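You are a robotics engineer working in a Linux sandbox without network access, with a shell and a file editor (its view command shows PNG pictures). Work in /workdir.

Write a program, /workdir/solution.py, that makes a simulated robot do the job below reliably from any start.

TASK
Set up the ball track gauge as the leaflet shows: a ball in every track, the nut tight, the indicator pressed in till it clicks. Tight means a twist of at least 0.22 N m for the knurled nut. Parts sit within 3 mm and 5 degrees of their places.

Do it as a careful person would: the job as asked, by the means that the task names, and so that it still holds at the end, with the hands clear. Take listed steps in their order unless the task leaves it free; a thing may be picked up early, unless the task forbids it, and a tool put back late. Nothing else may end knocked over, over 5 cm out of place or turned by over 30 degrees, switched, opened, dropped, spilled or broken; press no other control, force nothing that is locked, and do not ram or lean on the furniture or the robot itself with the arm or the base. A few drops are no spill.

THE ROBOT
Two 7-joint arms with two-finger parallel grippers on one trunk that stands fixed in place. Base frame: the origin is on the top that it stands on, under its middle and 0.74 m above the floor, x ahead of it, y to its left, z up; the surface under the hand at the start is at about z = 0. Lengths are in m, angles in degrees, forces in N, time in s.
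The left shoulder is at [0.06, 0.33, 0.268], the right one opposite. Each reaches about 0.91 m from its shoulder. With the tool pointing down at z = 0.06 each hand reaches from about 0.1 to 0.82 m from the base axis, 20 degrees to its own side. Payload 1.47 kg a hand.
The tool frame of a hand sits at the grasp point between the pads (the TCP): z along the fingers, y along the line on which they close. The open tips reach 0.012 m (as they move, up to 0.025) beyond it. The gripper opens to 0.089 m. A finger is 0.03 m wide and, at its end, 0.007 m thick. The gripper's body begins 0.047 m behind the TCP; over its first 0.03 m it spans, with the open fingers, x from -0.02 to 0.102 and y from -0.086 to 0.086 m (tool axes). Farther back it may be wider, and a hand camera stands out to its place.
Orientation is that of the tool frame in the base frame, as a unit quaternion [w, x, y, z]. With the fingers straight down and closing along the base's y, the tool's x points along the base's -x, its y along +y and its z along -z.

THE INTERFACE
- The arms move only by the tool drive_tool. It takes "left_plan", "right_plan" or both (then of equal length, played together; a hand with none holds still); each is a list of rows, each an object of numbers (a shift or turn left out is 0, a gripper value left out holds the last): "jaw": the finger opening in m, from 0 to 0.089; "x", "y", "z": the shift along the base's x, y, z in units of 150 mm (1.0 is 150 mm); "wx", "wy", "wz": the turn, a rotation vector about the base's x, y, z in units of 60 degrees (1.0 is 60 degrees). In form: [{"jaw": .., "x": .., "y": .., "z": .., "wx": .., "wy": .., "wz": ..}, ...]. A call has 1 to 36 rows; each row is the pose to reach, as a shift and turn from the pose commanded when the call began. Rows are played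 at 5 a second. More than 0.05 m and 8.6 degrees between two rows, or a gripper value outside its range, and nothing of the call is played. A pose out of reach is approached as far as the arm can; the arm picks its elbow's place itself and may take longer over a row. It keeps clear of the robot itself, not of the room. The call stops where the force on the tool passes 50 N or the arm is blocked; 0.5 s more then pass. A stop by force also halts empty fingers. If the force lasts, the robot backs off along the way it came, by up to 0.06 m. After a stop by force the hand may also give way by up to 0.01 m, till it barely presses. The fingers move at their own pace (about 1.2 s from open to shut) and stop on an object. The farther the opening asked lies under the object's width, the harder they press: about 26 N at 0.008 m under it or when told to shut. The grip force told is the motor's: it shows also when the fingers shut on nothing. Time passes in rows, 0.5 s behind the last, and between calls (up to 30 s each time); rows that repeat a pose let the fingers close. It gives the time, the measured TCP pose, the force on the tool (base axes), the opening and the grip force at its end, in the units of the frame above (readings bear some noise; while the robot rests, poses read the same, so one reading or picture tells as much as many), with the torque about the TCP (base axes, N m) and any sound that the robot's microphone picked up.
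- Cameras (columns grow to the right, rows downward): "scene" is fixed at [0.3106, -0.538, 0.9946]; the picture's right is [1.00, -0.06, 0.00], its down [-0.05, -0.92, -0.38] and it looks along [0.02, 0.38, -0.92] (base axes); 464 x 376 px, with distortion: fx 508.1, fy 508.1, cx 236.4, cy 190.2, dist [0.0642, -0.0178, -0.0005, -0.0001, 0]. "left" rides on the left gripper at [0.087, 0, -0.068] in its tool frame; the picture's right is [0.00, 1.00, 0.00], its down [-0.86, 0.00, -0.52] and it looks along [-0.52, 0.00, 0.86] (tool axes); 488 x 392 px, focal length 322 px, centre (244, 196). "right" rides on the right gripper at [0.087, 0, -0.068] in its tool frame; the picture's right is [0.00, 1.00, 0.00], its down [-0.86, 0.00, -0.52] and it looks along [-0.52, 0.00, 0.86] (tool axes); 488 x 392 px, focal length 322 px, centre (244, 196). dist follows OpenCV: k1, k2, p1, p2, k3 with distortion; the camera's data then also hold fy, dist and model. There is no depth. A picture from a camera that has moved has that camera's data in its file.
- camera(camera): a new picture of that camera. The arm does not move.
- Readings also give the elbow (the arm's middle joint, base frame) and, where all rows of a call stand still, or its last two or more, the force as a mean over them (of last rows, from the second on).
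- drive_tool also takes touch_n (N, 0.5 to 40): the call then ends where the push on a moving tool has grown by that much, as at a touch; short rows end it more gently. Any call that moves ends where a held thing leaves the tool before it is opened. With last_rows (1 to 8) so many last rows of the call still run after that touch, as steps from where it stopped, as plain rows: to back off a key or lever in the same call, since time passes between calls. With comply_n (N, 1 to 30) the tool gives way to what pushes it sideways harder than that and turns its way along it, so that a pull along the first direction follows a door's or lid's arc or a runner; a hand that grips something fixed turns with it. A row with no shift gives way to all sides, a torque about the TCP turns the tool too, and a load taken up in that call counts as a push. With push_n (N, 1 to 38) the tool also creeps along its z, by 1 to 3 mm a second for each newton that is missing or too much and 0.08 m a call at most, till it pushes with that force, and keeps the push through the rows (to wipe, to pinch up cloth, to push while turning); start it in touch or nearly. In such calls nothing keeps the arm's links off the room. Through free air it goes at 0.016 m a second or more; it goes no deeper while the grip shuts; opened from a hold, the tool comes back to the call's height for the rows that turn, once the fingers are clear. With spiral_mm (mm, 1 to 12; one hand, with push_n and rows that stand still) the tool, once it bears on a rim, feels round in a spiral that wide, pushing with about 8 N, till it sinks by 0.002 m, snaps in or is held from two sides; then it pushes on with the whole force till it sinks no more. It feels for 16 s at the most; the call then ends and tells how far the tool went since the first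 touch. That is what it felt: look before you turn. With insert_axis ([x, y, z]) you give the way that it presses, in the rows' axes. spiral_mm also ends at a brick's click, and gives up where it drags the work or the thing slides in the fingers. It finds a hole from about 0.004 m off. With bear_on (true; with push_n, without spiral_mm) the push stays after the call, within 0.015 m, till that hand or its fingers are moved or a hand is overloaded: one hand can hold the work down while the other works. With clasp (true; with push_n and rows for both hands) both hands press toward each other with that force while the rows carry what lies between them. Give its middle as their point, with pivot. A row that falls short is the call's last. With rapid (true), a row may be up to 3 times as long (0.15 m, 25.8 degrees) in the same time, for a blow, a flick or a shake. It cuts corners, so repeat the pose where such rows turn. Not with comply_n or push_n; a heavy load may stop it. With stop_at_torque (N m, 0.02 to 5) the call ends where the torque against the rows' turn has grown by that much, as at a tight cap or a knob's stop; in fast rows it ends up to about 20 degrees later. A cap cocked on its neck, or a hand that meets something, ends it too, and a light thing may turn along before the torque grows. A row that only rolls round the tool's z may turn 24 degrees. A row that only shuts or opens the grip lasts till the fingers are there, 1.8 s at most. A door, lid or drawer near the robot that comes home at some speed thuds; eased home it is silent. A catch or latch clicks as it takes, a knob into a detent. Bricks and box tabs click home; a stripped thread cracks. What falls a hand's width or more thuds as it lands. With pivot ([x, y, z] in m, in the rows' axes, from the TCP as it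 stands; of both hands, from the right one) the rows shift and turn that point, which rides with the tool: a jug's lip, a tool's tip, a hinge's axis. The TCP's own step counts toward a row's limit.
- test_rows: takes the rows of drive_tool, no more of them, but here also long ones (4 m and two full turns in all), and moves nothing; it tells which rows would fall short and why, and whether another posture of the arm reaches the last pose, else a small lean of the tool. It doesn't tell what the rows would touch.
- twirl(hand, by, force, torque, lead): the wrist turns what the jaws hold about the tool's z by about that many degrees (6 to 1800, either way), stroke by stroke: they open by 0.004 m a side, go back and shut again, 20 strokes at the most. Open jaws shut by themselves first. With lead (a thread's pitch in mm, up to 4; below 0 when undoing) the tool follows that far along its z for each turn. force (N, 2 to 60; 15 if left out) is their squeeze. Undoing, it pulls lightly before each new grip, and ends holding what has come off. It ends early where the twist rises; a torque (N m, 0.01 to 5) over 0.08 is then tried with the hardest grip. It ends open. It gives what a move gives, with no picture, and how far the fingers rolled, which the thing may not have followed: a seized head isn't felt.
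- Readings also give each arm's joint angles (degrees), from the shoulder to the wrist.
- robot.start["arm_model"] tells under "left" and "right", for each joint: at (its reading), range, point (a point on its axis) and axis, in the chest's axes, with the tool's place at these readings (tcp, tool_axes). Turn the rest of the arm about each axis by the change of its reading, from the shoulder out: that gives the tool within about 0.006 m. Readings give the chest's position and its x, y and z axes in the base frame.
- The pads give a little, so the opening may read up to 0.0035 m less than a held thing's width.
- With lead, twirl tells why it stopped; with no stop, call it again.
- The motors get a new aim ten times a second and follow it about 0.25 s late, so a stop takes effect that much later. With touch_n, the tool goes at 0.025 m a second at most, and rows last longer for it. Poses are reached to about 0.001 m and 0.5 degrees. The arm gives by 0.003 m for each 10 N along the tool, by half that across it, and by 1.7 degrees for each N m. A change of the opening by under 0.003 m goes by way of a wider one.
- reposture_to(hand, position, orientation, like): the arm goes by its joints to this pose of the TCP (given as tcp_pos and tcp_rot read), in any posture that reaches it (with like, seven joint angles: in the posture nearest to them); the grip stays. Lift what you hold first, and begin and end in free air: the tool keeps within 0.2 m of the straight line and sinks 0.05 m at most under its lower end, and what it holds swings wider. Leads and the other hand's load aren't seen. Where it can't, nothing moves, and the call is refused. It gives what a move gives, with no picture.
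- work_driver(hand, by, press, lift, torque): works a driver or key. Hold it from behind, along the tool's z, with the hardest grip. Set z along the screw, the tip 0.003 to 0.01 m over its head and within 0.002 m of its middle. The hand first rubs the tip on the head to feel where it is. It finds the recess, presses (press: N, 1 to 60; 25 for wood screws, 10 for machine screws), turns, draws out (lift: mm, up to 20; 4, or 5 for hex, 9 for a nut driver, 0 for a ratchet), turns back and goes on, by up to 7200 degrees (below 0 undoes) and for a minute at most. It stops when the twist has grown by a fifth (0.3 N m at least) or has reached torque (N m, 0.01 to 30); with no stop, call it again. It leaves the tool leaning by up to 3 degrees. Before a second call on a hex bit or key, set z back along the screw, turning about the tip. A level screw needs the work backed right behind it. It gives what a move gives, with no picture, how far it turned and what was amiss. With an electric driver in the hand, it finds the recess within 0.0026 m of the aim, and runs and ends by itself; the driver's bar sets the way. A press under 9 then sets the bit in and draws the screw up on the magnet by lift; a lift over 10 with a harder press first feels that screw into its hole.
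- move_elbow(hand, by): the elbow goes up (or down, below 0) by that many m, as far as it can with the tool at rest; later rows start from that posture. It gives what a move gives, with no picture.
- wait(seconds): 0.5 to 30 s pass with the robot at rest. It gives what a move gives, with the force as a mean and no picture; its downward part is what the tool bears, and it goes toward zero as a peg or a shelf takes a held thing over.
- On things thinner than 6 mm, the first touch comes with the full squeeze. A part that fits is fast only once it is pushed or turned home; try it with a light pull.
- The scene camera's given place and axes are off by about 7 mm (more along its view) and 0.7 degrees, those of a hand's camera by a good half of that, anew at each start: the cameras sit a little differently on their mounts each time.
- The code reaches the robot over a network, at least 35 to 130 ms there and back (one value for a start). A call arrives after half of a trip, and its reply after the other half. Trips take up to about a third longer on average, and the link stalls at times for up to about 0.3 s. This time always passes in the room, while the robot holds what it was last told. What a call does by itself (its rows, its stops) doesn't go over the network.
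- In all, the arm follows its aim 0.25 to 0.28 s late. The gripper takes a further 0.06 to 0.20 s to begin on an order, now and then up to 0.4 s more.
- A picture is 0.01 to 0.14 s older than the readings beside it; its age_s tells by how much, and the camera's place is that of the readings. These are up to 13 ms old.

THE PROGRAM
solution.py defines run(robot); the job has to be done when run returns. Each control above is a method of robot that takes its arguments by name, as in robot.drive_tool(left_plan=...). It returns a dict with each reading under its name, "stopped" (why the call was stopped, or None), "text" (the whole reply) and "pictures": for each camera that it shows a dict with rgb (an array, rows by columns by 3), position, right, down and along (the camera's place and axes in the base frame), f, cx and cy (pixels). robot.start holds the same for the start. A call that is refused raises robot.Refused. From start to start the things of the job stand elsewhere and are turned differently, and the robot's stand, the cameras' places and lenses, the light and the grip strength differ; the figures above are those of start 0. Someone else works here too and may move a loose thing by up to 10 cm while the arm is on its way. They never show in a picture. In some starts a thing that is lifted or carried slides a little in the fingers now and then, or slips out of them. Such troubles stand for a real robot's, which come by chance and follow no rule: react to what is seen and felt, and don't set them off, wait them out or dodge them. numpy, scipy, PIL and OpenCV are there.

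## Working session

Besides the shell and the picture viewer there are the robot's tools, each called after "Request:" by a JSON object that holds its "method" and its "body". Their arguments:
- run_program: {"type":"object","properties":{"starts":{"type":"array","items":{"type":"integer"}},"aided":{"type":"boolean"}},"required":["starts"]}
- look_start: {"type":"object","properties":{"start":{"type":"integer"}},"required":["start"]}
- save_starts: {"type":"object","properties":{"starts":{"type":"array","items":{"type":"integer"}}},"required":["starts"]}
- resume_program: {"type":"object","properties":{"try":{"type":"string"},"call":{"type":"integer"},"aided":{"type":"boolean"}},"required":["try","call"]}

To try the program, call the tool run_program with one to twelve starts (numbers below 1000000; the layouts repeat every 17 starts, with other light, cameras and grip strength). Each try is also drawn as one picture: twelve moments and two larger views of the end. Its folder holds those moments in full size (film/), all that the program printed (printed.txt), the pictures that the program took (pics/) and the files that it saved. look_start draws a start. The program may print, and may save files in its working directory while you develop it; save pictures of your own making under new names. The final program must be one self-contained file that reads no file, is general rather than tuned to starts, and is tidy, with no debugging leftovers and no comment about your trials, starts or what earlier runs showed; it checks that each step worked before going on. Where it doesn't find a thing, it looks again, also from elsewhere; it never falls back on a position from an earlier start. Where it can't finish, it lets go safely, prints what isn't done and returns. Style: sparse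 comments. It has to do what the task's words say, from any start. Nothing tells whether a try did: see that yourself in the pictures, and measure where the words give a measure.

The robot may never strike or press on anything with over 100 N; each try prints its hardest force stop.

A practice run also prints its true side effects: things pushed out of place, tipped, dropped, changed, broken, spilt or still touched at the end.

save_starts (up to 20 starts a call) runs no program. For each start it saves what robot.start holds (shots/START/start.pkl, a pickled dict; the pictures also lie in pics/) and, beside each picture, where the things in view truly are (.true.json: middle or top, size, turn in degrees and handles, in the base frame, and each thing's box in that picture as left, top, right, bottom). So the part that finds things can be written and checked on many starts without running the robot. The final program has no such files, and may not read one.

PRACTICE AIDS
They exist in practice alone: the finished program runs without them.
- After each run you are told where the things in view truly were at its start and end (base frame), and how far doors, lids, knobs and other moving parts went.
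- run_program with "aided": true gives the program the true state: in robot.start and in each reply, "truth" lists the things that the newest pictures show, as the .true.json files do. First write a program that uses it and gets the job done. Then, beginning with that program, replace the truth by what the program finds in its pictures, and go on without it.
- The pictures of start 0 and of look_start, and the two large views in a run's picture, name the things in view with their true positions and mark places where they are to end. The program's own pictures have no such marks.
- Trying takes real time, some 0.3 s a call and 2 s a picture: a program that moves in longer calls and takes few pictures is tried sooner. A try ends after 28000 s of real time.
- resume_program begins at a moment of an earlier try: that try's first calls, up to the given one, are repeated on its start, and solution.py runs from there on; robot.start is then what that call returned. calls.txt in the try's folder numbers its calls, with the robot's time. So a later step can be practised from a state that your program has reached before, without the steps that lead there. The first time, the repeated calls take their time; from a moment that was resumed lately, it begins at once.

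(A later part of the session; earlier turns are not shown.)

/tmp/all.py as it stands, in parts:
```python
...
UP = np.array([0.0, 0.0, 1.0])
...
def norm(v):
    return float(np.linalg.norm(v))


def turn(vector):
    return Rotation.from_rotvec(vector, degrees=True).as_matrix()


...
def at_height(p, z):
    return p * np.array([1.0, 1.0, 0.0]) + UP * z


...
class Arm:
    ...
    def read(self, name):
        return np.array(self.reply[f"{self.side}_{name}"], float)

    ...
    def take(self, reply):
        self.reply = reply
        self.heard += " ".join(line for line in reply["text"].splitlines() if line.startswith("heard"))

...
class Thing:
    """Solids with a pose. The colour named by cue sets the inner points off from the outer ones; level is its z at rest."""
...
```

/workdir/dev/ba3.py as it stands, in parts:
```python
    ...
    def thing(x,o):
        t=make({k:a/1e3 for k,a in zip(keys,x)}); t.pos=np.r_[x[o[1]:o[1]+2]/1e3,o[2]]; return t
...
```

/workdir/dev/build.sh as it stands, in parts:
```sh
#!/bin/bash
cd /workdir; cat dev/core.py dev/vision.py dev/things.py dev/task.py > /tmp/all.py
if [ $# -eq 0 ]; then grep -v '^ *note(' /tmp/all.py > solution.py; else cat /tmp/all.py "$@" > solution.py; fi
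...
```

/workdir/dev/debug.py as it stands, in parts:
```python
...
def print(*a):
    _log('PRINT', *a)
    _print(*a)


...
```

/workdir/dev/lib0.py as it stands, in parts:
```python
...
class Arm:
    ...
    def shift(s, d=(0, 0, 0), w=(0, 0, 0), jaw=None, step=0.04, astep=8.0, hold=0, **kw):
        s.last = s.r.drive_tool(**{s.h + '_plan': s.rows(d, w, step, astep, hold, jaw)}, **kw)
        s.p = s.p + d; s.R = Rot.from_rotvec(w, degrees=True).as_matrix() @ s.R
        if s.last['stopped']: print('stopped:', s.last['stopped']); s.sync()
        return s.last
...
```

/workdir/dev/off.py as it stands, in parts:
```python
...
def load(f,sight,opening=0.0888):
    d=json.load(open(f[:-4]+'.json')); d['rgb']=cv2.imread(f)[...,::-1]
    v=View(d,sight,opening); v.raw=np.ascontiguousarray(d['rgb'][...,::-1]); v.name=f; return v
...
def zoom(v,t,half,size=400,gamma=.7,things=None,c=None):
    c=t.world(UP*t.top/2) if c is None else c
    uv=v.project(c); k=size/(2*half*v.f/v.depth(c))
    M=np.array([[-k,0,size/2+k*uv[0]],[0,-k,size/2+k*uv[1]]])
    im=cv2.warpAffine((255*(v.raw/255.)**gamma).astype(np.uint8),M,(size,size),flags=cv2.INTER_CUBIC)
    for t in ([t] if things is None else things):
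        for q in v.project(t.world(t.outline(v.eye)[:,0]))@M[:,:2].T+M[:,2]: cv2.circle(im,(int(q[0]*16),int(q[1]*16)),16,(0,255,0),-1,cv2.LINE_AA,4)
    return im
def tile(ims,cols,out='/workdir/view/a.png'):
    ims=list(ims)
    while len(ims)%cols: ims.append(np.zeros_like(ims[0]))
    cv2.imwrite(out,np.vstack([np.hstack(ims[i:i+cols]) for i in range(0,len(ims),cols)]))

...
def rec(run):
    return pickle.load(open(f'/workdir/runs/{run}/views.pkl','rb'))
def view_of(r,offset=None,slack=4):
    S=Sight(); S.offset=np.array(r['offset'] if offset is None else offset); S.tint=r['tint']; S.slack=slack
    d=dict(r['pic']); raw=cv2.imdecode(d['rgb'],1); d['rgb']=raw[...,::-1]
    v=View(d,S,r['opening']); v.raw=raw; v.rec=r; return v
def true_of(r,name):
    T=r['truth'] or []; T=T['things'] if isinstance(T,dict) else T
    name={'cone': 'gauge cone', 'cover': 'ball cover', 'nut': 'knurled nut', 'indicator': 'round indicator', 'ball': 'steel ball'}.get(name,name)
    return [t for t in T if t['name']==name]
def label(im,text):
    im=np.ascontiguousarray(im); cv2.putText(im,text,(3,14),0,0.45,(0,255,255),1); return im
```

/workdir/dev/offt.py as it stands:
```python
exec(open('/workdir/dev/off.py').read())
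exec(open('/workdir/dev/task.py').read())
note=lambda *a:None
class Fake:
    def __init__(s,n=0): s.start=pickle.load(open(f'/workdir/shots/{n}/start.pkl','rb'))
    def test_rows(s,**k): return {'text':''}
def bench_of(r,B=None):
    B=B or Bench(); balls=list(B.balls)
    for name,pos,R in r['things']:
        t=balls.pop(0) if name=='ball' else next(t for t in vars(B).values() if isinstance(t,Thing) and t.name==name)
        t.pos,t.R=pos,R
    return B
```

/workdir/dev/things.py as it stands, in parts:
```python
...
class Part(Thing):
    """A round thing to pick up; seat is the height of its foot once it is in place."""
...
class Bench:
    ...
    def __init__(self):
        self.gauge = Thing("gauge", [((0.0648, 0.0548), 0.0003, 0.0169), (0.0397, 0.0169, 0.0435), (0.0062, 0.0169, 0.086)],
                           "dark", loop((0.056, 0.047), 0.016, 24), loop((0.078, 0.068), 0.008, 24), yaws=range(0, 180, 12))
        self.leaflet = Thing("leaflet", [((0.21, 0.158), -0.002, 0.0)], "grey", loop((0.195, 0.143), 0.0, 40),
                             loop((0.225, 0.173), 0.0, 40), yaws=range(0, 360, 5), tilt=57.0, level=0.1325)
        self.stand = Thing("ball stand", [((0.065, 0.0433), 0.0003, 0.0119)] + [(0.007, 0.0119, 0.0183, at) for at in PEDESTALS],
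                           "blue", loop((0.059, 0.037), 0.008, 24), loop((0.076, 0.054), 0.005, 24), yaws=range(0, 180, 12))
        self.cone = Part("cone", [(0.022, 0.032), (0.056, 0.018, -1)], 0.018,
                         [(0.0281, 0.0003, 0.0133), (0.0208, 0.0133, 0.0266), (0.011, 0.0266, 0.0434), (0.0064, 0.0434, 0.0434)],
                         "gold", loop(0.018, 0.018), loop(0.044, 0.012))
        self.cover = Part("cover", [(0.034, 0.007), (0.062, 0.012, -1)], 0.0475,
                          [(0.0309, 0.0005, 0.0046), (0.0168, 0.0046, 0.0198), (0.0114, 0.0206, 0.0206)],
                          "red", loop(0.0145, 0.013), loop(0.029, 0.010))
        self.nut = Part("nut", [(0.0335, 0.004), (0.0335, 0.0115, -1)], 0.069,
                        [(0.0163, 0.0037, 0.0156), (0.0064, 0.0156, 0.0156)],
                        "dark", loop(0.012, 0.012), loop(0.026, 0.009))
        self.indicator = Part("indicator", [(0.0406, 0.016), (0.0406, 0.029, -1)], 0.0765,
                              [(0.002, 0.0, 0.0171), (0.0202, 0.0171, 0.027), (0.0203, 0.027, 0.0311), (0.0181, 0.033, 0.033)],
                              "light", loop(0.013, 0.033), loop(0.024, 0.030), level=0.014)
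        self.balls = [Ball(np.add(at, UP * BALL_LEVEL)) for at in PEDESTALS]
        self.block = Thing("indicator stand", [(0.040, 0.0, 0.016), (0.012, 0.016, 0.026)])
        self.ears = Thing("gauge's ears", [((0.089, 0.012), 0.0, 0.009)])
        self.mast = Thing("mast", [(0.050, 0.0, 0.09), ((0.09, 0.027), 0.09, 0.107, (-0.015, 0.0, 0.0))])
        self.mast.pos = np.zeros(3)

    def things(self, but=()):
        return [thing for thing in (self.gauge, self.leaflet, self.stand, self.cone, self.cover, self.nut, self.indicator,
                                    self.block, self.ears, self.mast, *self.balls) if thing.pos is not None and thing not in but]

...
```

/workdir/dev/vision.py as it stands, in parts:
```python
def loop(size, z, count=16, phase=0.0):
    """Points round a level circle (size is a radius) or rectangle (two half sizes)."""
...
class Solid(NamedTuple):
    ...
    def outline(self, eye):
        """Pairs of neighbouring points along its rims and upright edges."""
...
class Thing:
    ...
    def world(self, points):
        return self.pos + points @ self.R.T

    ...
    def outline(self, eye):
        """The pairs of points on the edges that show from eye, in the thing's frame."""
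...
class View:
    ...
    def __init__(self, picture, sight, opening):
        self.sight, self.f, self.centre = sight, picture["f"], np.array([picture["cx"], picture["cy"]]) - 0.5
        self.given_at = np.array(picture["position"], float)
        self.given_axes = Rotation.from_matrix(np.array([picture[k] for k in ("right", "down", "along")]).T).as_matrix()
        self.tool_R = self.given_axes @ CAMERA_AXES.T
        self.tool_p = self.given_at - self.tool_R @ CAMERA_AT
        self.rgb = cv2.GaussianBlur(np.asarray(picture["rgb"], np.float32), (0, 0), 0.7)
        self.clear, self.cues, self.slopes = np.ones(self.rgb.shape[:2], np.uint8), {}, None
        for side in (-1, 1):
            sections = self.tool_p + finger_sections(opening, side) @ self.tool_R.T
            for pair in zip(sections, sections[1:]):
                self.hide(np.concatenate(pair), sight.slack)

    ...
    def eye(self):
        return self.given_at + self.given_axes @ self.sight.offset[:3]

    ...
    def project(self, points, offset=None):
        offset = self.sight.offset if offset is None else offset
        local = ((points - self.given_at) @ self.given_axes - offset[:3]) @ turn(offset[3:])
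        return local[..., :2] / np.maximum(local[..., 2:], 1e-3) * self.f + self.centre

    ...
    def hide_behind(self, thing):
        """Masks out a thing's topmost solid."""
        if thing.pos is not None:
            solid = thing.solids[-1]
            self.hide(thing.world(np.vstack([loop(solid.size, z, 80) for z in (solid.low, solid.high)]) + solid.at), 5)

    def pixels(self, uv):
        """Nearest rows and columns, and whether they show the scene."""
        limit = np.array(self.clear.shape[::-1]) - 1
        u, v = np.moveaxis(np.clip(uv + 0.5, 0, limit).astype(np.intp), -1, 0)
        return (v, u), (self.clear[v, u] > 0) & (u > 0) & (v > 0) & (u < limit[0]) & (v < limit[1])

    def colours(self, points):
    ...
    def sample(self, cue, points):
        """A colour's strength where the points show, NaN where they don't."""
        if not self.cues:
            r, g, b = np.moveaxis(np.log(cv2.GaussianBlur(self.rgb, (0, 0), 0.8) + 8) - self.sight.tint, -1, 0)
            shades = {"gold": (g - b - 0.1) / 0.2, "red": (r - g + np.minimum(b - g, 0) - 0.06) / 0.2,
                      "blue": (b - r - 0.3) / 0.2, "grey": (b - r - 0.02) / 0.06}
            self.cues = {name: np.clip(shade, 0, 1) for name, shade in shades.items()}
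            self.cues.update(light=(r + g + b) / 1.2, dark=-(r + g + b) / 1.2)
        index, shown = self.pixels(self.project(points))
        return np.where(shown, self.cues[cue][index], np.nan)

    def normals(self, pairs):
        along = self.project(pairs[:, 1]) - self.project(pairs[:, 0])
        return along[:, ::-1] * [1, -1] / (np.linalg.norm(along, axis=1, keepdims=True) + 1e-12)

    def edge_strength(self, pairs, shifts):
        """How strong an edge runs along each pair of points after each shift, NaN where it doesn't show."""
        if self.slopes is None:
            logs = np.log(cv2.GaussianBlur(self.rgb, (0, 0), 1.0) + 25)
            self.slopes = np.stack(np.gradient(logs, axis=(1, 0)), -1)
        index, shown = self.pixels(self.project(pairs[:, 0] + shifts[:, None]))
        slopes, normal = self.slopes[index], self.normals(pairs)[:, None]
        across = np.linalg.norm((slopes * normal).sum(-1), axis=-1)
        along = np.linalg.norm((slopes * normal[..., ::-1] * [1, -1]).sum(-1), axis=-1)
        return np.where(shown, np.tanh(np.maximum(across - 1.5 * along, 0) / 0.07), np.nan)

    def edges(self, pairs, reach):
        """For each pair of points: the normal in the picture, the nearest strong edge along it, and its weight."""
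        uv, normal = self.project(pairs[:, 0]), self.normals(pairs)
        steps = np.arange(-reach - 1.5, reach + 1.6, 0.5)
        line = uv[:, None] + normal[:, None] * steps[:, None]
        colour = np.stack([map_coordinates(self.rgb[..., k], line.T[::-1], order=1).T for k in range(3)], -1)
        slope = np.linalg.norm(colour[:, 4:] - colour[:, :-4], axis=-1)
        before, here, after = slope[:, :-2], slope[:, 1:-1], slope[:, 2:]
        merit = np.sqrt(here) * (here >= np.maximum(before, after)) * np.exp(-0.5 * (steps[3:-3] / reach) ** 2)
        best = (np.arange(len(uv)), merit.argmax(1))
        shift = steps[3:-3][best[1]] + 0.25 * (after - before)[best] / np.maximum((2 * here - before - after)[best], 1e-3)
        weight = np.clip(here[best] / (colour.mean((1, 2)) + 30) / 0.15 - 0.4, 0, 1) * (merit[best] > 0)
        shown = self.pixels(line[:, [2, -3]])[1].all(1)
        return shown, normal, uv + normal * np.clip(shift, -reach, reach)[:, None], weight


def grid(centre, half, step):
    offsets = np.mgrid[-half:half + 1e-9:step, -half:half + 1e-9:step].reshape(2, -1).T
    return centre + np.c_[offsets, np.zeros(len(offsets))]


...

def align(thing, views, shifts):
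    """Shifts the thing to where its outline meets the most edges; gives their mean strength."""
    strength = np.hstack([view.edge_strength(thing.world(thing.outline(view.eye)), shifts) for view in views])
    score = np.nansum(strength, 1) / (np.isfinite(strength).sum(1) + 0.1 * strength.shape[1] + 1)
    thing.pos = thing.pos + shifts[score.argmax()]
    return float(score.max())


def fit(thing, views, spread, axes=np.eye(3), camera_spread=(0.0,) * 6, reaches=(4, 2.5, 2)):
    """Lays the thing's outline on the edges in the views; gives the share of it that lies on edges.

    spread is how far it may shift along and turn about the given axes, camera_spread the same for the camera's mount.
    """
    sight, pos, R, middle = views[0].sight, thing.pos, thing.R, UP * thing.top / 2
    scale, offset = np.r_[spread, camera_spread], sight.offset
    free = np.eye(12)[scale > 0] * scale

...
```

Request:
{"method": "run_program", "body": {"starts": [34,36,44], "aided": true}}

```text
start 34: the program ran to its end; ended at 467 s after 207 calls; force stops 0; side effects: none; picture: runs/024_start34/film.png
truly, at the start (base frame, m): gauge cone middle [0.213, -0.023, 0.023], turned -111.0 degrees; steel ball middle [0.373, -0.365, 0.025], turned -115.0 degrees; steel ball middle [0.411, -0.383, 0.025], turned -115.0 degrees; steel ball middle [0.449, -0.401, 0.025], turned -115.0 degrees; steel ball middle [0.39, -0.327, 0.025], turned -115.0 degrees; steel ball middle [0.428, -0.345, 0.025], turned -115.0 degrees; steel ball middle [0.466, -0.362, 0.025], turned -115.0 degrees; ball cover middle [0.221, 0.121, 0.011], turned -133.0 degrees; round indicator middle [0.452, -0.18, 0.031], turned -50.0 degrees; ball stand middle [0.419, -0.364, 0.01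], turned -25.0 degrees; leaflet middle [0.534, 0.002, 0.133], turned -50.0 degrees; indicator stand middle [0.452, -0.18, 0.013], turned -50.0 degrees
truly, at the end (base frame, m): gauge cone middle [0.323, -0.153, 0.041], turned -145.0 degrees; steel ball middle [0.34, -0.176, 0.04], turned -162.0 degrees; steel ball middle [0.295, -0.157, 0.04], turned -111.0 degrees; steel ball middle [0.334, -0.127, 0.04], turned -28.0 degrees; steel ball middle [0.319, -0.181, 0.04], turned -42.0 degrees; steel ball middle [0.301, -0.136, 0.04], turned -123.0 degrees; steel ball middle [0.349, -0.143, 0.04], turned -90.0 degrees; ball cover middle [0.323, -0.153, 0.058], turned -171.0 degrees; knurled nut middle [0.323, -0.153, 0.077], turned -81.0 degrees; round indicator middle [0.323, -0.153, 0.093], turned -37.0 degrees; ball stand middle [0.419, -0.364, 0.01], turned -25.0 degrees
the nut is not where it was; trying again
The gauge is set up.
cpu 36 clock 467.3 calls 207 views 60

start 36: the program ran to its end; ended at 466 s after 224 calls; force stops 0; side effects: none; picture: runs/024_start36/film.png
truly, at the start (base frame, m): gauge cone middle [0.162, -0.099, 0.023], turned 163.0 degrees; steel ball middle [0.19, -0.361, 0.025], turned -151.0 degrees; steel ball middle [0.21, -0.397, 0.025], turned -151.0 degrees; steel ball middle [0.231, -0.434, 0.025], turned -151.0 degrees; steel ball middle [0.226, -0.34, 0.025], turned -151.0 degrees; steel ball middle [0.247, -0.377, 0.025], turned -151.0 degrees; steel ball middle [0.268, -0.413, 0.025], turned -151.0 degrees; ball cover middle [0.261, 0.023, 0.011], turned 170.0 degrees; round indicator middle [0.356, -0.386, 0.031], turned -69.0 degrees; leaflet middle [0.542, -0.097, 0.133], turned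 -96.0 degrees; indicator stand middle [0.356, -0.386, 0.013], turned -69.0 degrees; ball stand middle [0.229, -0.387, 0.01], turned -61.0 degrees
truly, at the end (base frame, m): gauge cone middle [0.27, -0.187, 0.041], turned 136.0 degrees; steel ball middle [0.266, -0.215, 0.04], turned -54.0 degrees; steel ball middle [0.248, -0.17, 0.04], turned -162.0 degrees; steel ball middle [0.296, -0.176, 0.04], turned -98.0 degrees; steel ball middle [0.247, -0.204, 0.04], turned -116.0 degrees; steel ball middle [0.266, -0.159, 0.04], turned -48.0 degrees; steel ball middle [0.296, -0.198, 0.04], turned -156.0 degrees; ball cover middle [0.27, -0.187, 0.058], turned 142.0 degrees; knurled nut middle [0.27, -0.187, 0.077], turned -91.0 degrees; round indicator middle [0.27, -0.187, 0.093], turned -24.0 degrees; ball stand middle [0.229, -0.387, 0.01], turned -61.0 degrees; indicator stand middle [0.356, -0.386, 0.013], turned -69.0 degrees
The gauge is set up.
cpu 34 clock 465.7 calls 224 views 57

start 44: the program ran to its end; ended at 469 s after 208 calls; force stops 0; side effects: none; picture: runs/024_start44/film.png
truly, at the start (base frame, m): gauge cone middle [0.157, -0.188, 0.023], turned -125.0 degrees; steel ball middle [0.304, -0.338, 0.025], turned -139.0 degrees; steel ball middle [0.332, -0.37, 0.025], turned -139.0 degrees; steel ball middle [0.359, -0.401, 0.025], turned -139.0 degrees; steel ball middle [0.336, -0.31, 0.025], turned -139.0 degrees; steel ball middle [0.363, -0.342, 0.025], turned -139.0 degrees; steel ball middle [0.391, -0.374, 0.025], turned -139.0 degrees; ball cover middle [0.29, 0.014, 0.011], turned -106.0 degrees; knurled nut middle [0.087, -0.044, 0.008], turned -105.0 degrees; round indicator middle [0.507,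 -0.195, 0.031], turned -75.0 degrees; ball stand middle [0.348, -0.356, 0.01], turned -49.0 degrees; leaflet middle [0.558, 0.0, 0.133], turned -50.0 degrees; indicator stand middle [0.507, -0.195, 0.013], turned -75.0 degrees
truly, at the end (base frame, m): gauge cone middle [0.323, -0.154, 0.041], turned -145.0 degrees; steel ball middle [0.34, -0.176, 0.04], turned 147.0 degrees; steel ball middle [0.295, -0.157, 0.04], turned -135.0 degrees; steel ball middle [0.334, -0.127, 0.04], turned -55.0 degrees; steel ball middle [0.319, -0.181, 0.04], turned -73.0 degrees; steel ball middle [0.301, -0.136, 0.04], turned 169.0 degrees; steel ball middle [0.349, -0.143, 0.04], turned -146.0 degrees; ball cover middle [0.323, -0.154, 0.058], turned -129.0 degrees; knurled nut middle [0.323, -0.153, 0.077], turned 6.0 degrees; round indicator middle [0.323, -0.153, 0.093], turned -58.0 degrees; ball stand middle [0.348, -0.356, 0.01], turned -49.0 degrees
The gauge is set up.
cpu 35 clock 469.3 calls 208 views 57
```

```bash
cd /workdir && grep "nut" runs/024_start34/log.txt | cut -c1-150 | head -9; cat > dev/samples.py <<'E'
exec(open('/workdir/dev/offt.py').read())
SAMPLES=[]
for f in sorted(glob.glob('/workdir/runs/*/views.pkl')):
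    run=f.split('/')[-2]
    if run[:3] not in ('020','021'): continue
    R=rec(run)
    for i,r in enumerate(R):
        if 'sample' in r:
            name,n=r['sample']
            if n==0: continue
            T=[np.array(t['centre']) for k in range(i-n,i+1) for t in true_of(R[k],name) if name!='ball' or abs(t['centre'][2]-.0253)>.002 or True]
            tgt=view_of(r); c=tgt.eye+tgt.given_axes[:,2]*0.24
            SAMPLES.append(dict(run=run,i=i,n=n,name=name,recs=R[i-n+1:i+1],far=R[i-n],c=min(T,key=lambda t:norm(t-c)) if T else c))
E
cat > /tmp/t.py <<'E'
exec(open('/workdir/dev/samples.py').read())
ims=[]
for k,s in enumerate(SAMPLES):
    v=view_of(s['recs'][0]); ims.append(label(zoom(v,None,0.055,180,things=[],c=s['c']),f"{k} {s['name'][:4]} z{s['c'][2]*1e3:.0f} n{s['n']}"))
tile(ims,8); print(len(SAMPLES))
E
python3 /tmp/t.py
```

```text
  43.6 c17 v5 spot nut [ 82.4 -39.5   0. ] 0.70
  43.6 c17 v5 confirm nut [ 78.1 -40.7   0. ] 0.58 0.87
 260.9 c157 v46 grasp nut 1 [86.44  0.29  0.   90.    0.    0.  ] [ 24.1 -29.1   9.9 156.3   6.5  47.5  -4.7]
 264.6 c159 v47 confirm nut [ 78.4 -40.3   0. ] err[ 1.4 -0.3 -0.2] 0.73 0.91
 268.4 c161 v48 confirm nut [ 68.4 -50.7   0. ] err[27.4 66.3 -0.2] 0.08 0.07
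 273.0 c163 v49 spot nut [  42.8 -116.3    0. ] err[ 1.8  0.7 -0.2] 0.77
 273.0 c163 v49 confirm nut [  41.8 -117.7    0. ] err[ 0.8 -0.7 -0.2] 0.83 0.89
 273.0 c163 v49 PRINT the nut is not where it was; trying again
 273.0 c164 v49 grasp nut 1 [ 94.94   0.21   0.   150.     0.     0.  ] [ 60.8 -36.1  21.7 145.2  16.   59.5 -13.7]
49
```

View /workdir/view/a.png

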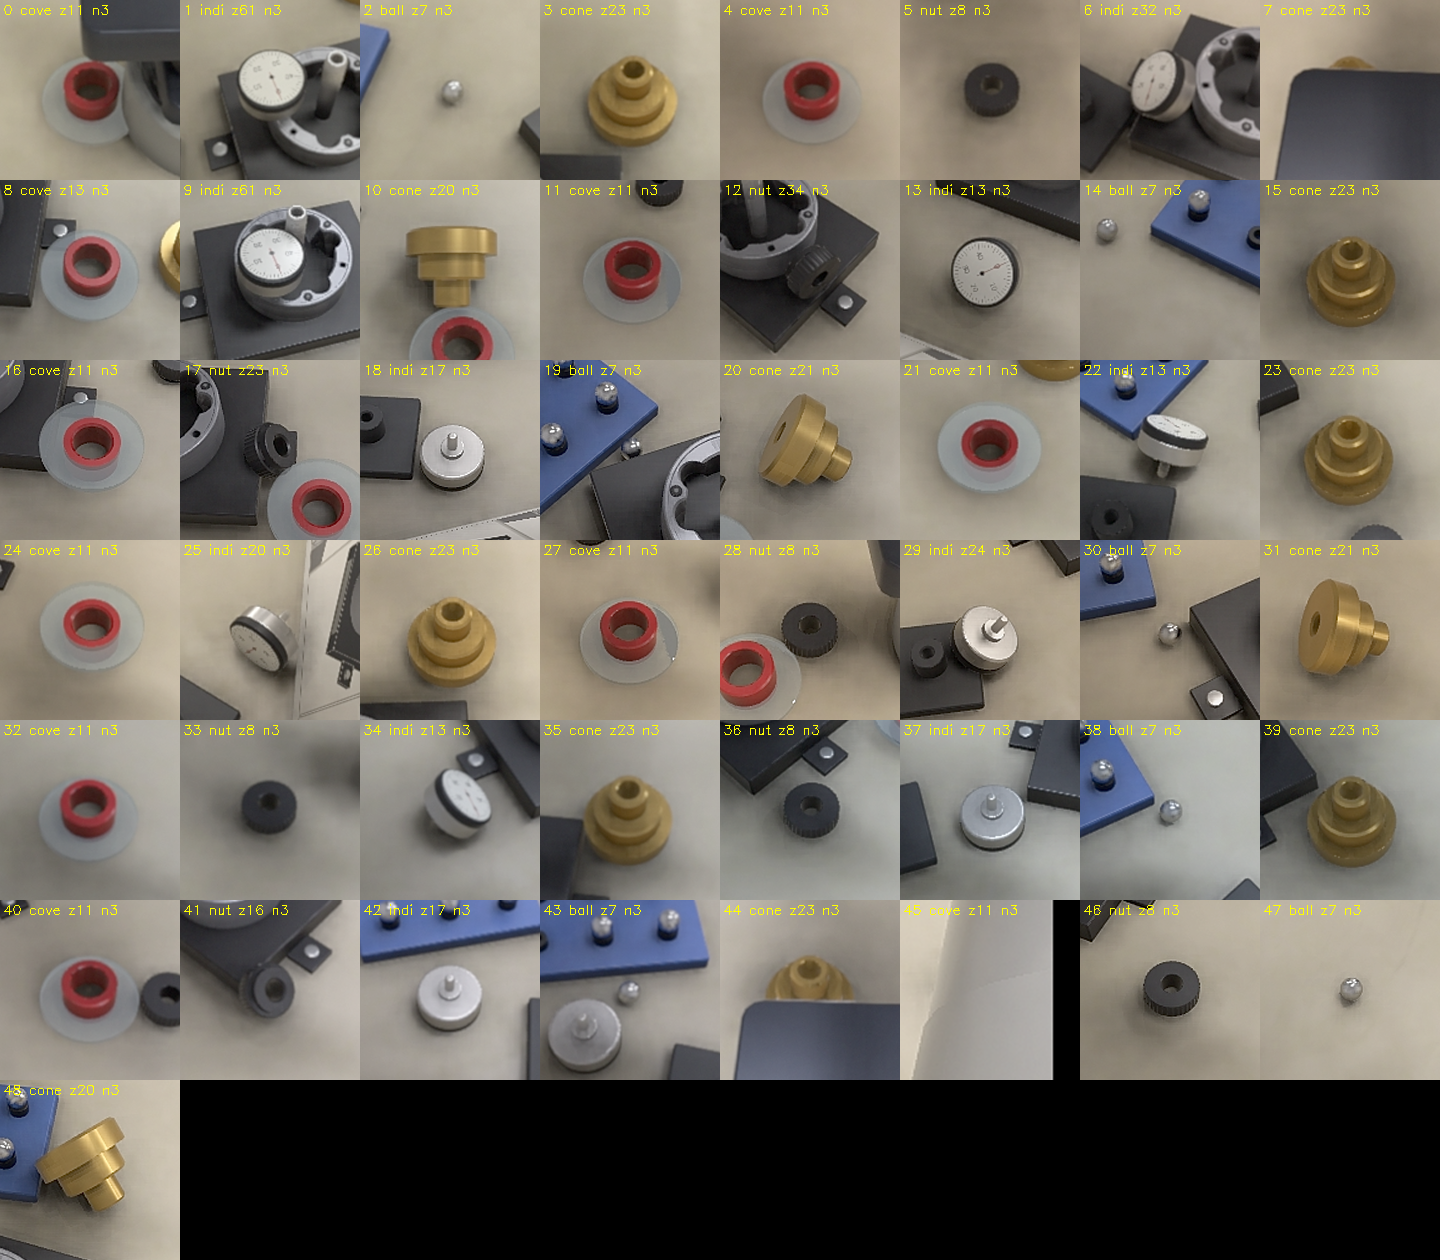

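```bash
cd /workdir && cat > /tmp/t.py <<'E'
exec(open('/workdir/dev/samples.py').read())
ims=[]
for k in (21,18,25,22,41,17,46,31):
    s=SAMPLES[k]
    for r in s['recs'][:2]:
        v=view_of(r); ims.append(label(zoom(v,None,0.038,330,gamma=.55,things=[],c=s['c']),f"{k}"))
tile(ims,4)
E
python3 /tmp/t.py
```

```text
(no output)
```

View /workdir/view/a.png

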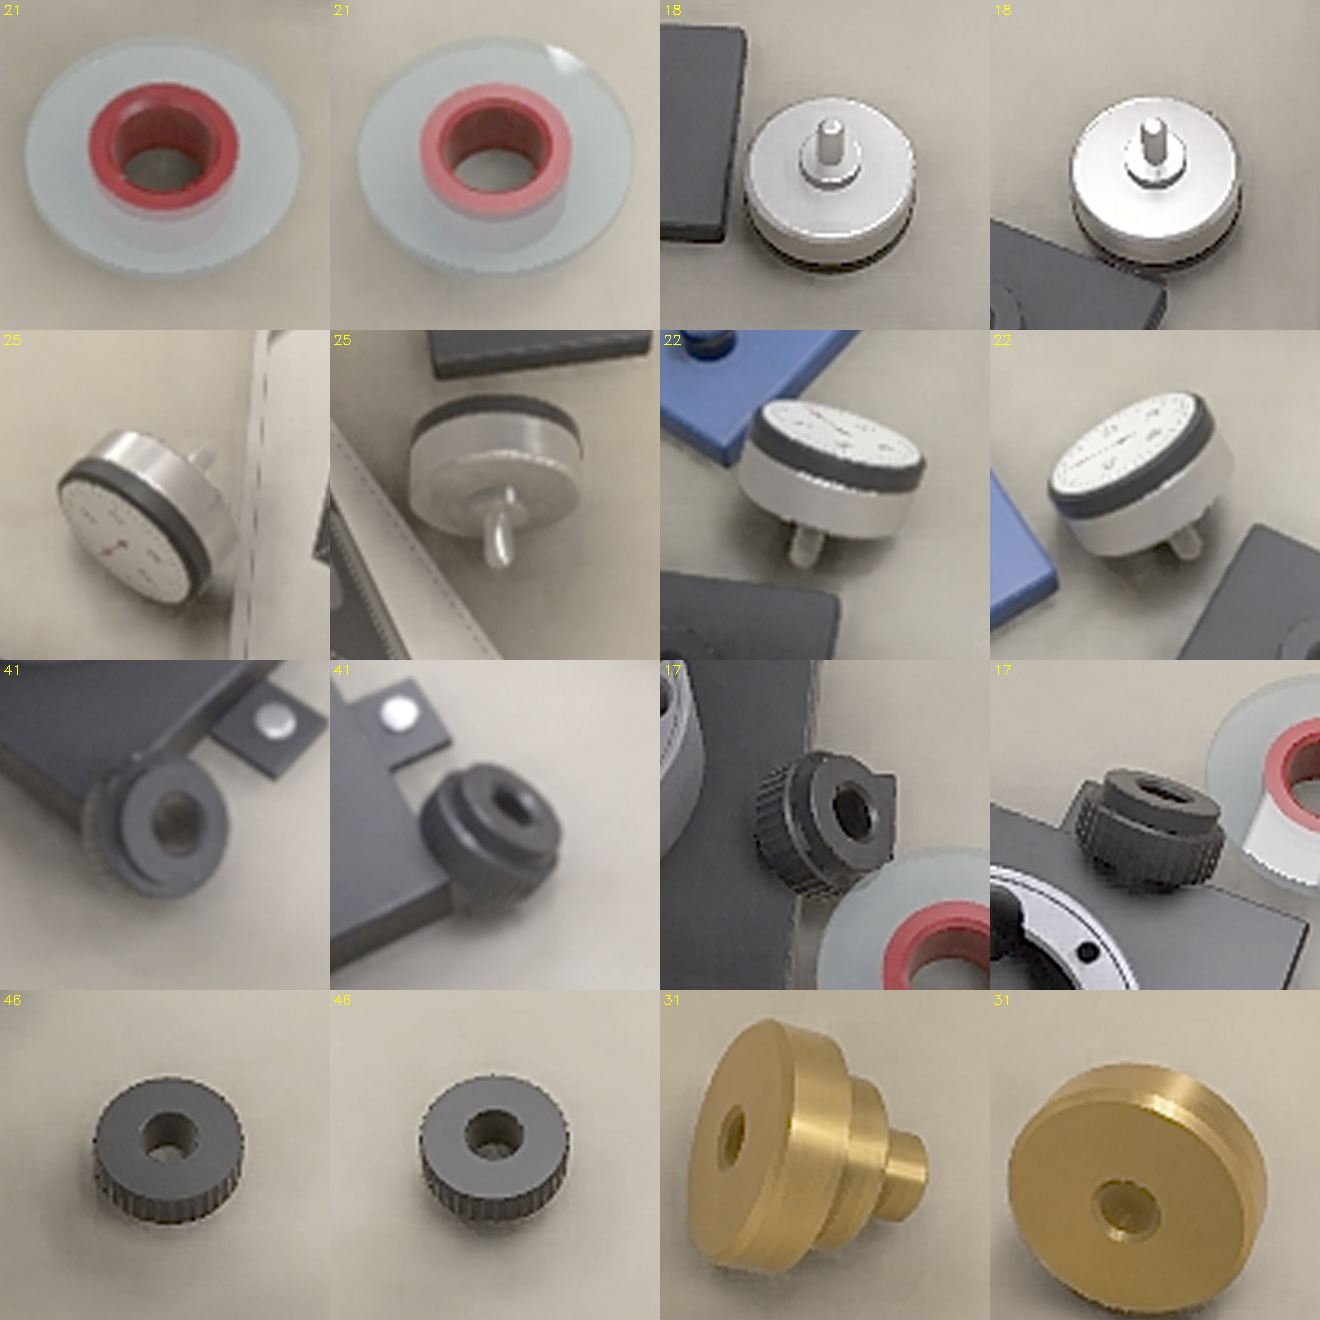

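```bash
cd /workdir && cp dev/vision.py dev/vision_v2.py && cp dev/things.py dev/things_v2.py && cp dev/task.py dev/task_v2.py && python3 - <<'E'
p='dev/things.py'; s=open(p).read()
a=s.index('        self.cone = Part('); b=s.index('        self.balls = [Ball')
s=s[:a]+'''        self.cone = Part("cone", [(0.022, 0.032), (0.056, 0.018, -1)], 0.018,
                         [(0.0064, 0.0, 0.0), (0.0281, 0.0003, 0.0133), (0.0208, 0.0133, 0.0266), (0.011, 0.0266, 0.0434),
                          (0.0064, 0.0434, 0.0434)], "gold", loop(0.018, 0.018), loop(0.044, 0.012))
        self.cover = Part("cover", [(0.034, 0.007), (0.062, 0.012, -1)], 0.0475,
                          [(0.0114, 0.0, 0.0), (0.0168, 0.0, 0.0), (0.0309, 0.0005, 0.0046), (0.0168, 0.0046, 0.0198),
                           (0.0114, 0.0206, 0.0206)], "red", loop(0.0145, 0.013), loop(0.029, 0.010))
        self.nut = Part("nut", [(0.0335, 0.004), (0.0335, 0.0115, -1)], 0.069,
                        [(0.0064, 0.0, 0.0), (0.013, 0.0, 0.0037), (0.0163, 0.0037, 0.0156), (0.0064, 0.0156, 0.0156)],
                        "dark", loop(0.012, 0.012), loop(0.026, 0.009))
        self.indicator = Part("indicator", [(0.0406, 0.016), (0.0406, 0.029, -1)], 0.0765,
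                              [(0.003, 0.0, 0.014), (0.0065, 0.014, 0.0171), (0.0202, 0.0171, 0.027), (0.0203, 0.027, 0.0311),
                               (0.0181, 0.033, 0.033)], "light", loop(0.013, 0.033), loop(0.024, 0.030), level=0.014)
'''+s[b:]
open(p,'w').write(s)
p='dev/vision.py'; s=open(p).read()
a=s.index('    def edge_strength('); b=s.index('    def edges(self')
s=s[:a]+'''    def edge_strength(self, pairs, shifts, slack=0):
        """How strong an edge runs within slack pixels of each pair of points after each shift, NaN where it doesn't show."""
        if slack not in self.ridges:
            down, right = np.gradient(np.log(cv2.GaussianBlur(self.rgb, (0, 0), 1.0) + 25), axis=(0, 1))
            slopes = np.array([np.linalg.norm(right * x + down * y, axis=-1) for x, y, _ in map(spoke, range(0, 180, 10))])
            ridges = np.tanh(np.maximum(slopes - 1.5 * np.roll(slopes, 9, 0), 0) / 0.07).astype(np.float32)
            ridges = np.array([cv2.dilate(ridge, np.ones((2 * slack + 1,) * 2, np.uint8)) for ridge in ridges])
            self.ridges[slack] = np.where(self.clear > 0, ridges, np.nan)
        middle, normal = pairs[:, 0].mean(0), self.normals(pairs)
        uv, moves = self.project(pairs[:, 0]) + 0.5, self.project(middle + shifts) - self.project(middle)
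        u, v = (np.clip(uv[:, k].astype(np.float32) + moves[:, k, None].astype(np.float32), 0, self.clear.shape[1 - k] - 1).astype(np.int32) for k in (0, 1))
        ways = np.round(np.degrees(np.arctan2(normal[:, 1], normal[:, 0])) / 10).astype(np.int32) % 18
        return self.ridges[slack].take((ways * self.clear.shape[0] + v) * self.clear.shape[1] + u)

'''+s[b:]
s=s.replace('''        self.clear, self.cues, self.slopes = np.ones(self.rgb.shape[:2], np.uint8), {}, None
''','''        self.clear, self.cues, self.ridges = np.pad(np.ones(np.subtract(self.rgb.shape[:2], 2), np.uint8), 1), {}, {}
''')
s=s.replace('''        limit = np.array(self.clear.shape[::-1]) - 1
        u, v = np.moveaxis(np.clip(uv + 0.5, 0, limit).astype(np.intp), -1, 0)
        return (v, u), (self.clear[v, u] > 0) & (u > 0) & (v > 0) & (u < limit[0]) & (v < limit[1])
''','''        u, v = np.moveaxis(np.clip(uv + 0.5, 0, np.subtract(self.clear.shape[::-1], 1)).astype(np.intp), -1, 0)
        return (v, u), self.clear[v, u] > 0
''')
s=s.replace('''            self.cues.update(light=(r + g + b) / 1.2, dark=-(r + g + b) / 1.2)
''','''            light = (r + g + b) / 1.2
            self.cues.update(light=light, dark=np.median(light[self.clear > 0]) - light)
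            self.cues["plain"] = 1 - np.max([self.cues[name] for name in ("gold", "red", "blue")] + [self.cues["dark"] - 1], 0)
''')
a=s.index('def align('); b=s.index('def fit(')
s=s[:a]+'''def match(thing, views, shifts, slack=0):
    """The mean strength of the edges along the thing's outline after each shift."""
    strength = np.hstack([view.edge_strength(thing.world(thing.outline(view.eye)), shifts, slack) for view in views])
    return np.nansum(strength, 1) / (np.isfinite(strength).sum(1) + 0.1 * strength.shape[1] + 1)


def align(thing, views, shifts, slack=0):
    score = match(thing, views, shifts, slack)
    thing.pos = thing.pos + shifts[score.argmax()]
    return float(score.max())


'''+s[b:]
open(p,'w').write(s)
E
cat > dev/scan.py <<'E'
exec(open('/workdir/dev/samples.py').read())
TUMBLES=[turn(UP*137.5*k)@turn([0,np.degrees(np.arccos(h)),0]) for k,h in enumerate(np.linspace(1,-1,120))]
def hue(part): return part.cue if part.cue in ('gold','red','dark') else 'plain'
def lay(part,mid,R): part.pos,part.R=mid-R@(UP*part.top/2),R
def colour(part,views,shifts):
    inner=part.inner if part.inner is not None else loop(0.003,0.007)
    s=np.hstack([np.clip(v.sample(hue(part),part.world(inner[::2])+shifts[:,None]),0,1) for v in views])
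    return np.nansum(s,1)/(np.isfinite(s).sum(1)+0.1*s.shape[1])
def scan(part,view,centre,half,step,slack=1):
    shifts=grid(np.zeros(3),half,step); lay(part,centre,np.eye(3))
    out=[]
    for R in TUMBLES[:1] if isinstance(part,Ball) else TUMBLES:
        lay(part,centre,R); out.append(match(part,[view],shifts,slack))
    return centre+shifts,np.array(out)
def setup(s):
    B=bench_of(s['far']); part=B.balls[0] if s['name']=='ball' else getattr(B,s['name'])
    views=[view_of(r) for r in s['recs']]; far=view_of(s['far'])
    for v in views+[far]: v.hide_behind(B.mast); v.hide_behind(B.leaflet)
    return B,part,views,far
def examine(B,part,views,centre,verbose=False):
    guesses=[]
    for view in views:
        places,scores=scan(part,view,centre,0.024,0.001)
        for k in np.argsort(-scores.max(1))[:8]:
            p=places[scores[k].argmax()]; lay(part,p,TUMBLES[k])
            way=(view.eye-p)/(view.eye-p)[2]
            sc=align(part,views,way*(np.arange(0.004,0.11,0.001)[:,None]-p[2]),1)
            guesses.append((sc,part.pos,part.R))
    res=[]
    for sc,pos,R in sorted(guesses,key=lambda g:-g[0])[:12]:
        part.pos,part.R=pos,R
        e=fit(part,views,(0.004,)*3+((0,0,0) if isinstance(part,Ball) else (15,15,0)),R,reaches=(5,4,3,2,2))
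        m=match(part,views,np.zeros((1,3)))[0]
        res.append((m+e,m,e,colour(part,views,np.zeros((1,3)))[0],part.pos,part.R))
    return sorted(res,key=lambda r:-r[0])
E
cat > /tmp/t.py <<'E'
exec(open('/workdir/dev/scan.py').read())
from multiprocessing import Pool
def job(k):
    s=SAMPLES[k]; B,part,views,far=setup(s); t=time.time()
    res=examine(B,part,views,s['c']+[0.004,-0.003,0.02-s['c'][2]])
    r=res[0]; part.pos,part.R=r[4:]
    alt=next((x[0] for x in res if x[5][:,2]@r[5][:,2]<0.9),0)
    err=(part.world(UP*part.top/2)-s['c'])*1e3
    im=label(zoom(views[0],part,0.04,180,c=s['c']),f"{k} {r[0]:.2f}/{alt:.2f} t{np.degrees(np.arccos(np.clip(part.R[2,2],-1,1))):.0f}")
    return im,f"{k} {s['name'][:4]} m{r[1]:.2f} e{r[2]:.2f} c{r[3]:.2f} err{np.round(err,0).astype(int)}",time.time()-t
with Pool(8) as P: out=P.map(job,[k for k in range(len(SAMPLES)) if k!=45])
tile([o[0] for o in out],8); L=[o[1] for o in out]
for i in range(0,len(L),3): print(' | '.join(L[i:i+3]))
print(np.mean([o[2] for o in out]))
E
nproc; OMP_NUM_THREADS=1 python3 /tmp/t.py
```

```text
2
0 cove m0.54 e0.58 c0.90 err[-1  1 -1] | 1 indi m0.72 e0.77 c0.91 err[-1  1 -1] | 2 ball m0.41 e0.58 c0.84 err[ 0  1 -6]
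3 cone m0.68 e0.75 c0.91 err[-1  1 -1] | 4 cove m0.62 e0.68 c0.91 err[ 0  1 -1] | 5 nut m0.73 e0.81 c0.91 err[-1  1 -1]
6 indi m0.72 e0.74 c0.89 err[-1  1  0] | 7 cone m0.38 e0.75 c0.45 err[ -8   1 -17] | 8 cove m0.70 e0.76 c0.91 err[-1 -1  0]
9 indi m0.76 e0.83 c0.91 err[-1 -1 -1] | 10 cone m0.55 e0.75 c0.91 err[-1 -1  0] | 11 cove m0.63 e0.71 c0.91 err[-1  1 -1]
12 nut m0.42 e0.66 c0.91 err[0 0 0] | 13 indi m0.76 e0.81 c0.91 err[-1  1  0] | 14 ball m0.28 e0.36 c0.08 err[-3 25 33]
15 cone m0.60 e0.76 c0.91 err[ 0  0 -1] | 16 cove m0.69 e0.74 c0.61 err[-1  0  0] | 17 nut m0.61 e0.68 c0.91 err[-2  0 -1]
18 indi m0.65 e0.74 c0.86 err[-1  0 -1] | 19 ball m0.59 e0.84 c0.13 err[-21 -26   7] | 20 cone m0.54 e0.72 c0.91 err[-1  0 -1]
21 cove m0.66 e0.66 c0.55 err[ 0  0 -1] | 22 indi m0.75 e0.82 c0.91 err[ 1 -1  0] | 23 cone m0.68 e0.79 c0.91 err[ 1 -1  0]
24 cove m0.63 e0.68 c0.55 err[-1  0 -1] | 25 indi m0.59 e0.77 c0.80 err[ 0  1 -1] | 26 cone m0.71 e0.79 c0.91 err[0 1 0]
27 cove m0.63 e0.75 c0.91 err[ 1  1 -1] | 28 nut m0.70 e0.85 c0.87 err[0 1 0] | 29 indi m0.65 e0.76 c0.67 err[ 1  1 -1]
30 ball m0.46 e0.68 c0.74 err[ 4 -2 -5] | 31 cone m0.59 e0.82 c0.91 err[ 1  0 -2] | 32 cove m0.59 e0.63 c0.91 err[ 1 -1 -1]
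33 nut m0.74 e0.79 c0.91 err[ 1 -1 -1] | 34 indi m0.74 e0.74 c0.91 err[0 0 0] | 35 cone m0.66 e0.76 c0.91 err[ 1 -1 -1]
36 nut m0.75 e0.85 c0.91 err[ 0  1 -1] | 37 indi m0.59 e0.74 c0.89 err[ 0  1 -1] | 38 ball m0.58 e0.67 c0.83 err[ 0 -1 -5]
39 cone m0.63 e0.76 c0.91 err[0 1 0] | 40 cove m0.62 e0.69 c0.91 err[ 0  0 -1] | 41 nut m0.59 e0.70 c0.91 err[1 0 0]
42 indi m0.69 e0.61 c0.91 err[  0  -1 -17] | 43 ball m0.47 e0.62 c0.86 err[ 1 -3 -5] | 44 cone m0.58 e0.72 c0.89 err[ 1 -1 -1]
46 nut m0.79 e0.87 c0.91 err[-1  0  0] | 47 ball m0.47 e0.69 c0.78 err[-1  0 -5] | 48 cone m0.53 e0.73 c0.91 err[ 0  1 -1]
38.39942150811354
```

View /workdir/view/a.png

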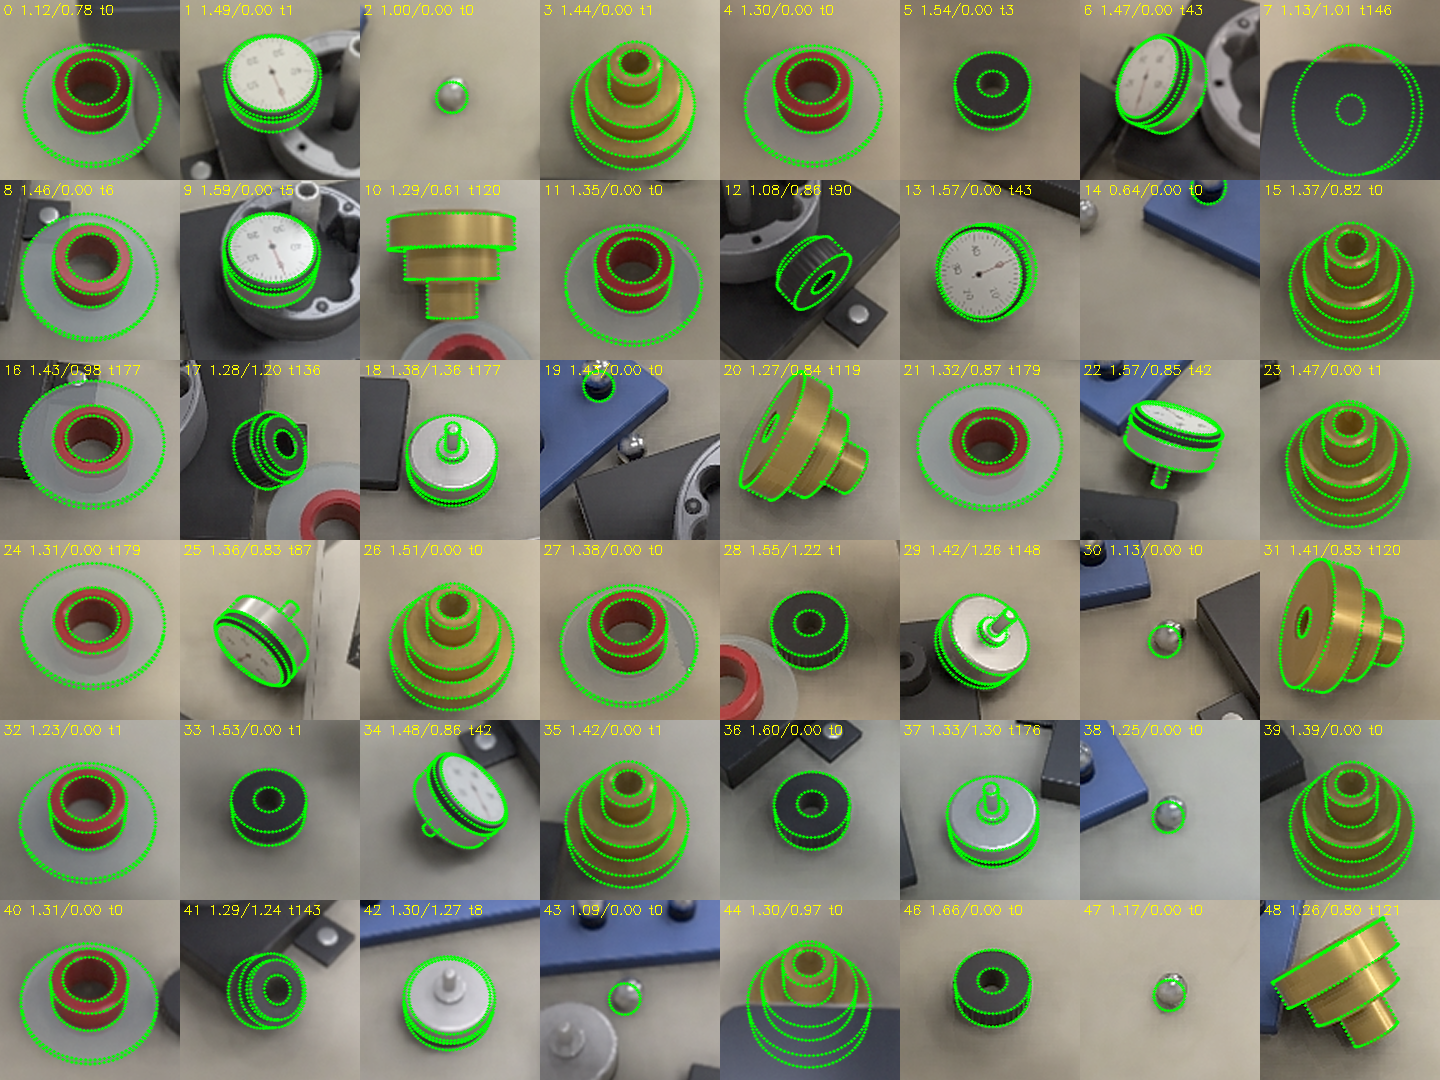

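```bash
cd /workdir && python3 - <<'E'
import json
for t in json.load(open('shots/0/pics/000_scene.true.json'))['things']:
    if t['name'] in ('indicator stand','round indicator','knurled nut'): print(t)
E
cat > /tmp/t.py <<'E'
exec(open('/workdir/dev/scan.py').read())
ims=[]
for k in (18,22,29):
    s=SAMPLES[k]; B,part,views,far=setup(s)
    t=[x for r in s['recs'] for x in true_of(r,'indicator stand')][0]
    b=Thing('b',[((0.028,0.028),0.0003,0.008),(0.010,0.008,0.026),(0.003,0.026,0.026)]); b.pos=at_height(np.array(t['centre']),0); b.R=turn(UP*t['yaw'])
    ims+=[zoom(v,b,0.05,330,gamma=.5) for v in views]
tile(ims,3)
E
python3 /tmp/t.py
```

```text
{'name': 'knurled nut', 'centre': [0.077, -0.04, 0.008], 'size': [0.034, 0.032, 0.016], 'yaw': -146.0, 'tilt': 0, 'foot_top_z': [0.0, 0.016], 'box': [99, 149, 116, 166]}
{'name': 'round indicator', 'centre': [0.452, -0.18, 0.031], 'size': [0.041, 0.041, 0.033], 'yaw': -50.0, 'tilt': 0, 'foot_top_z': [0.014, 0.047], 'box': [278, 193, 298, 214]}
{'name': 'indicator stand', 'centre': [0.452, -0.18, 0.013], 'size': [0.06, 0.06, 0.026], 'yaw': -50.0, 'tilt': 0, 'foot_top_z': [0.0, 0.026], 'box': [267, 190, 307, 229]}
```

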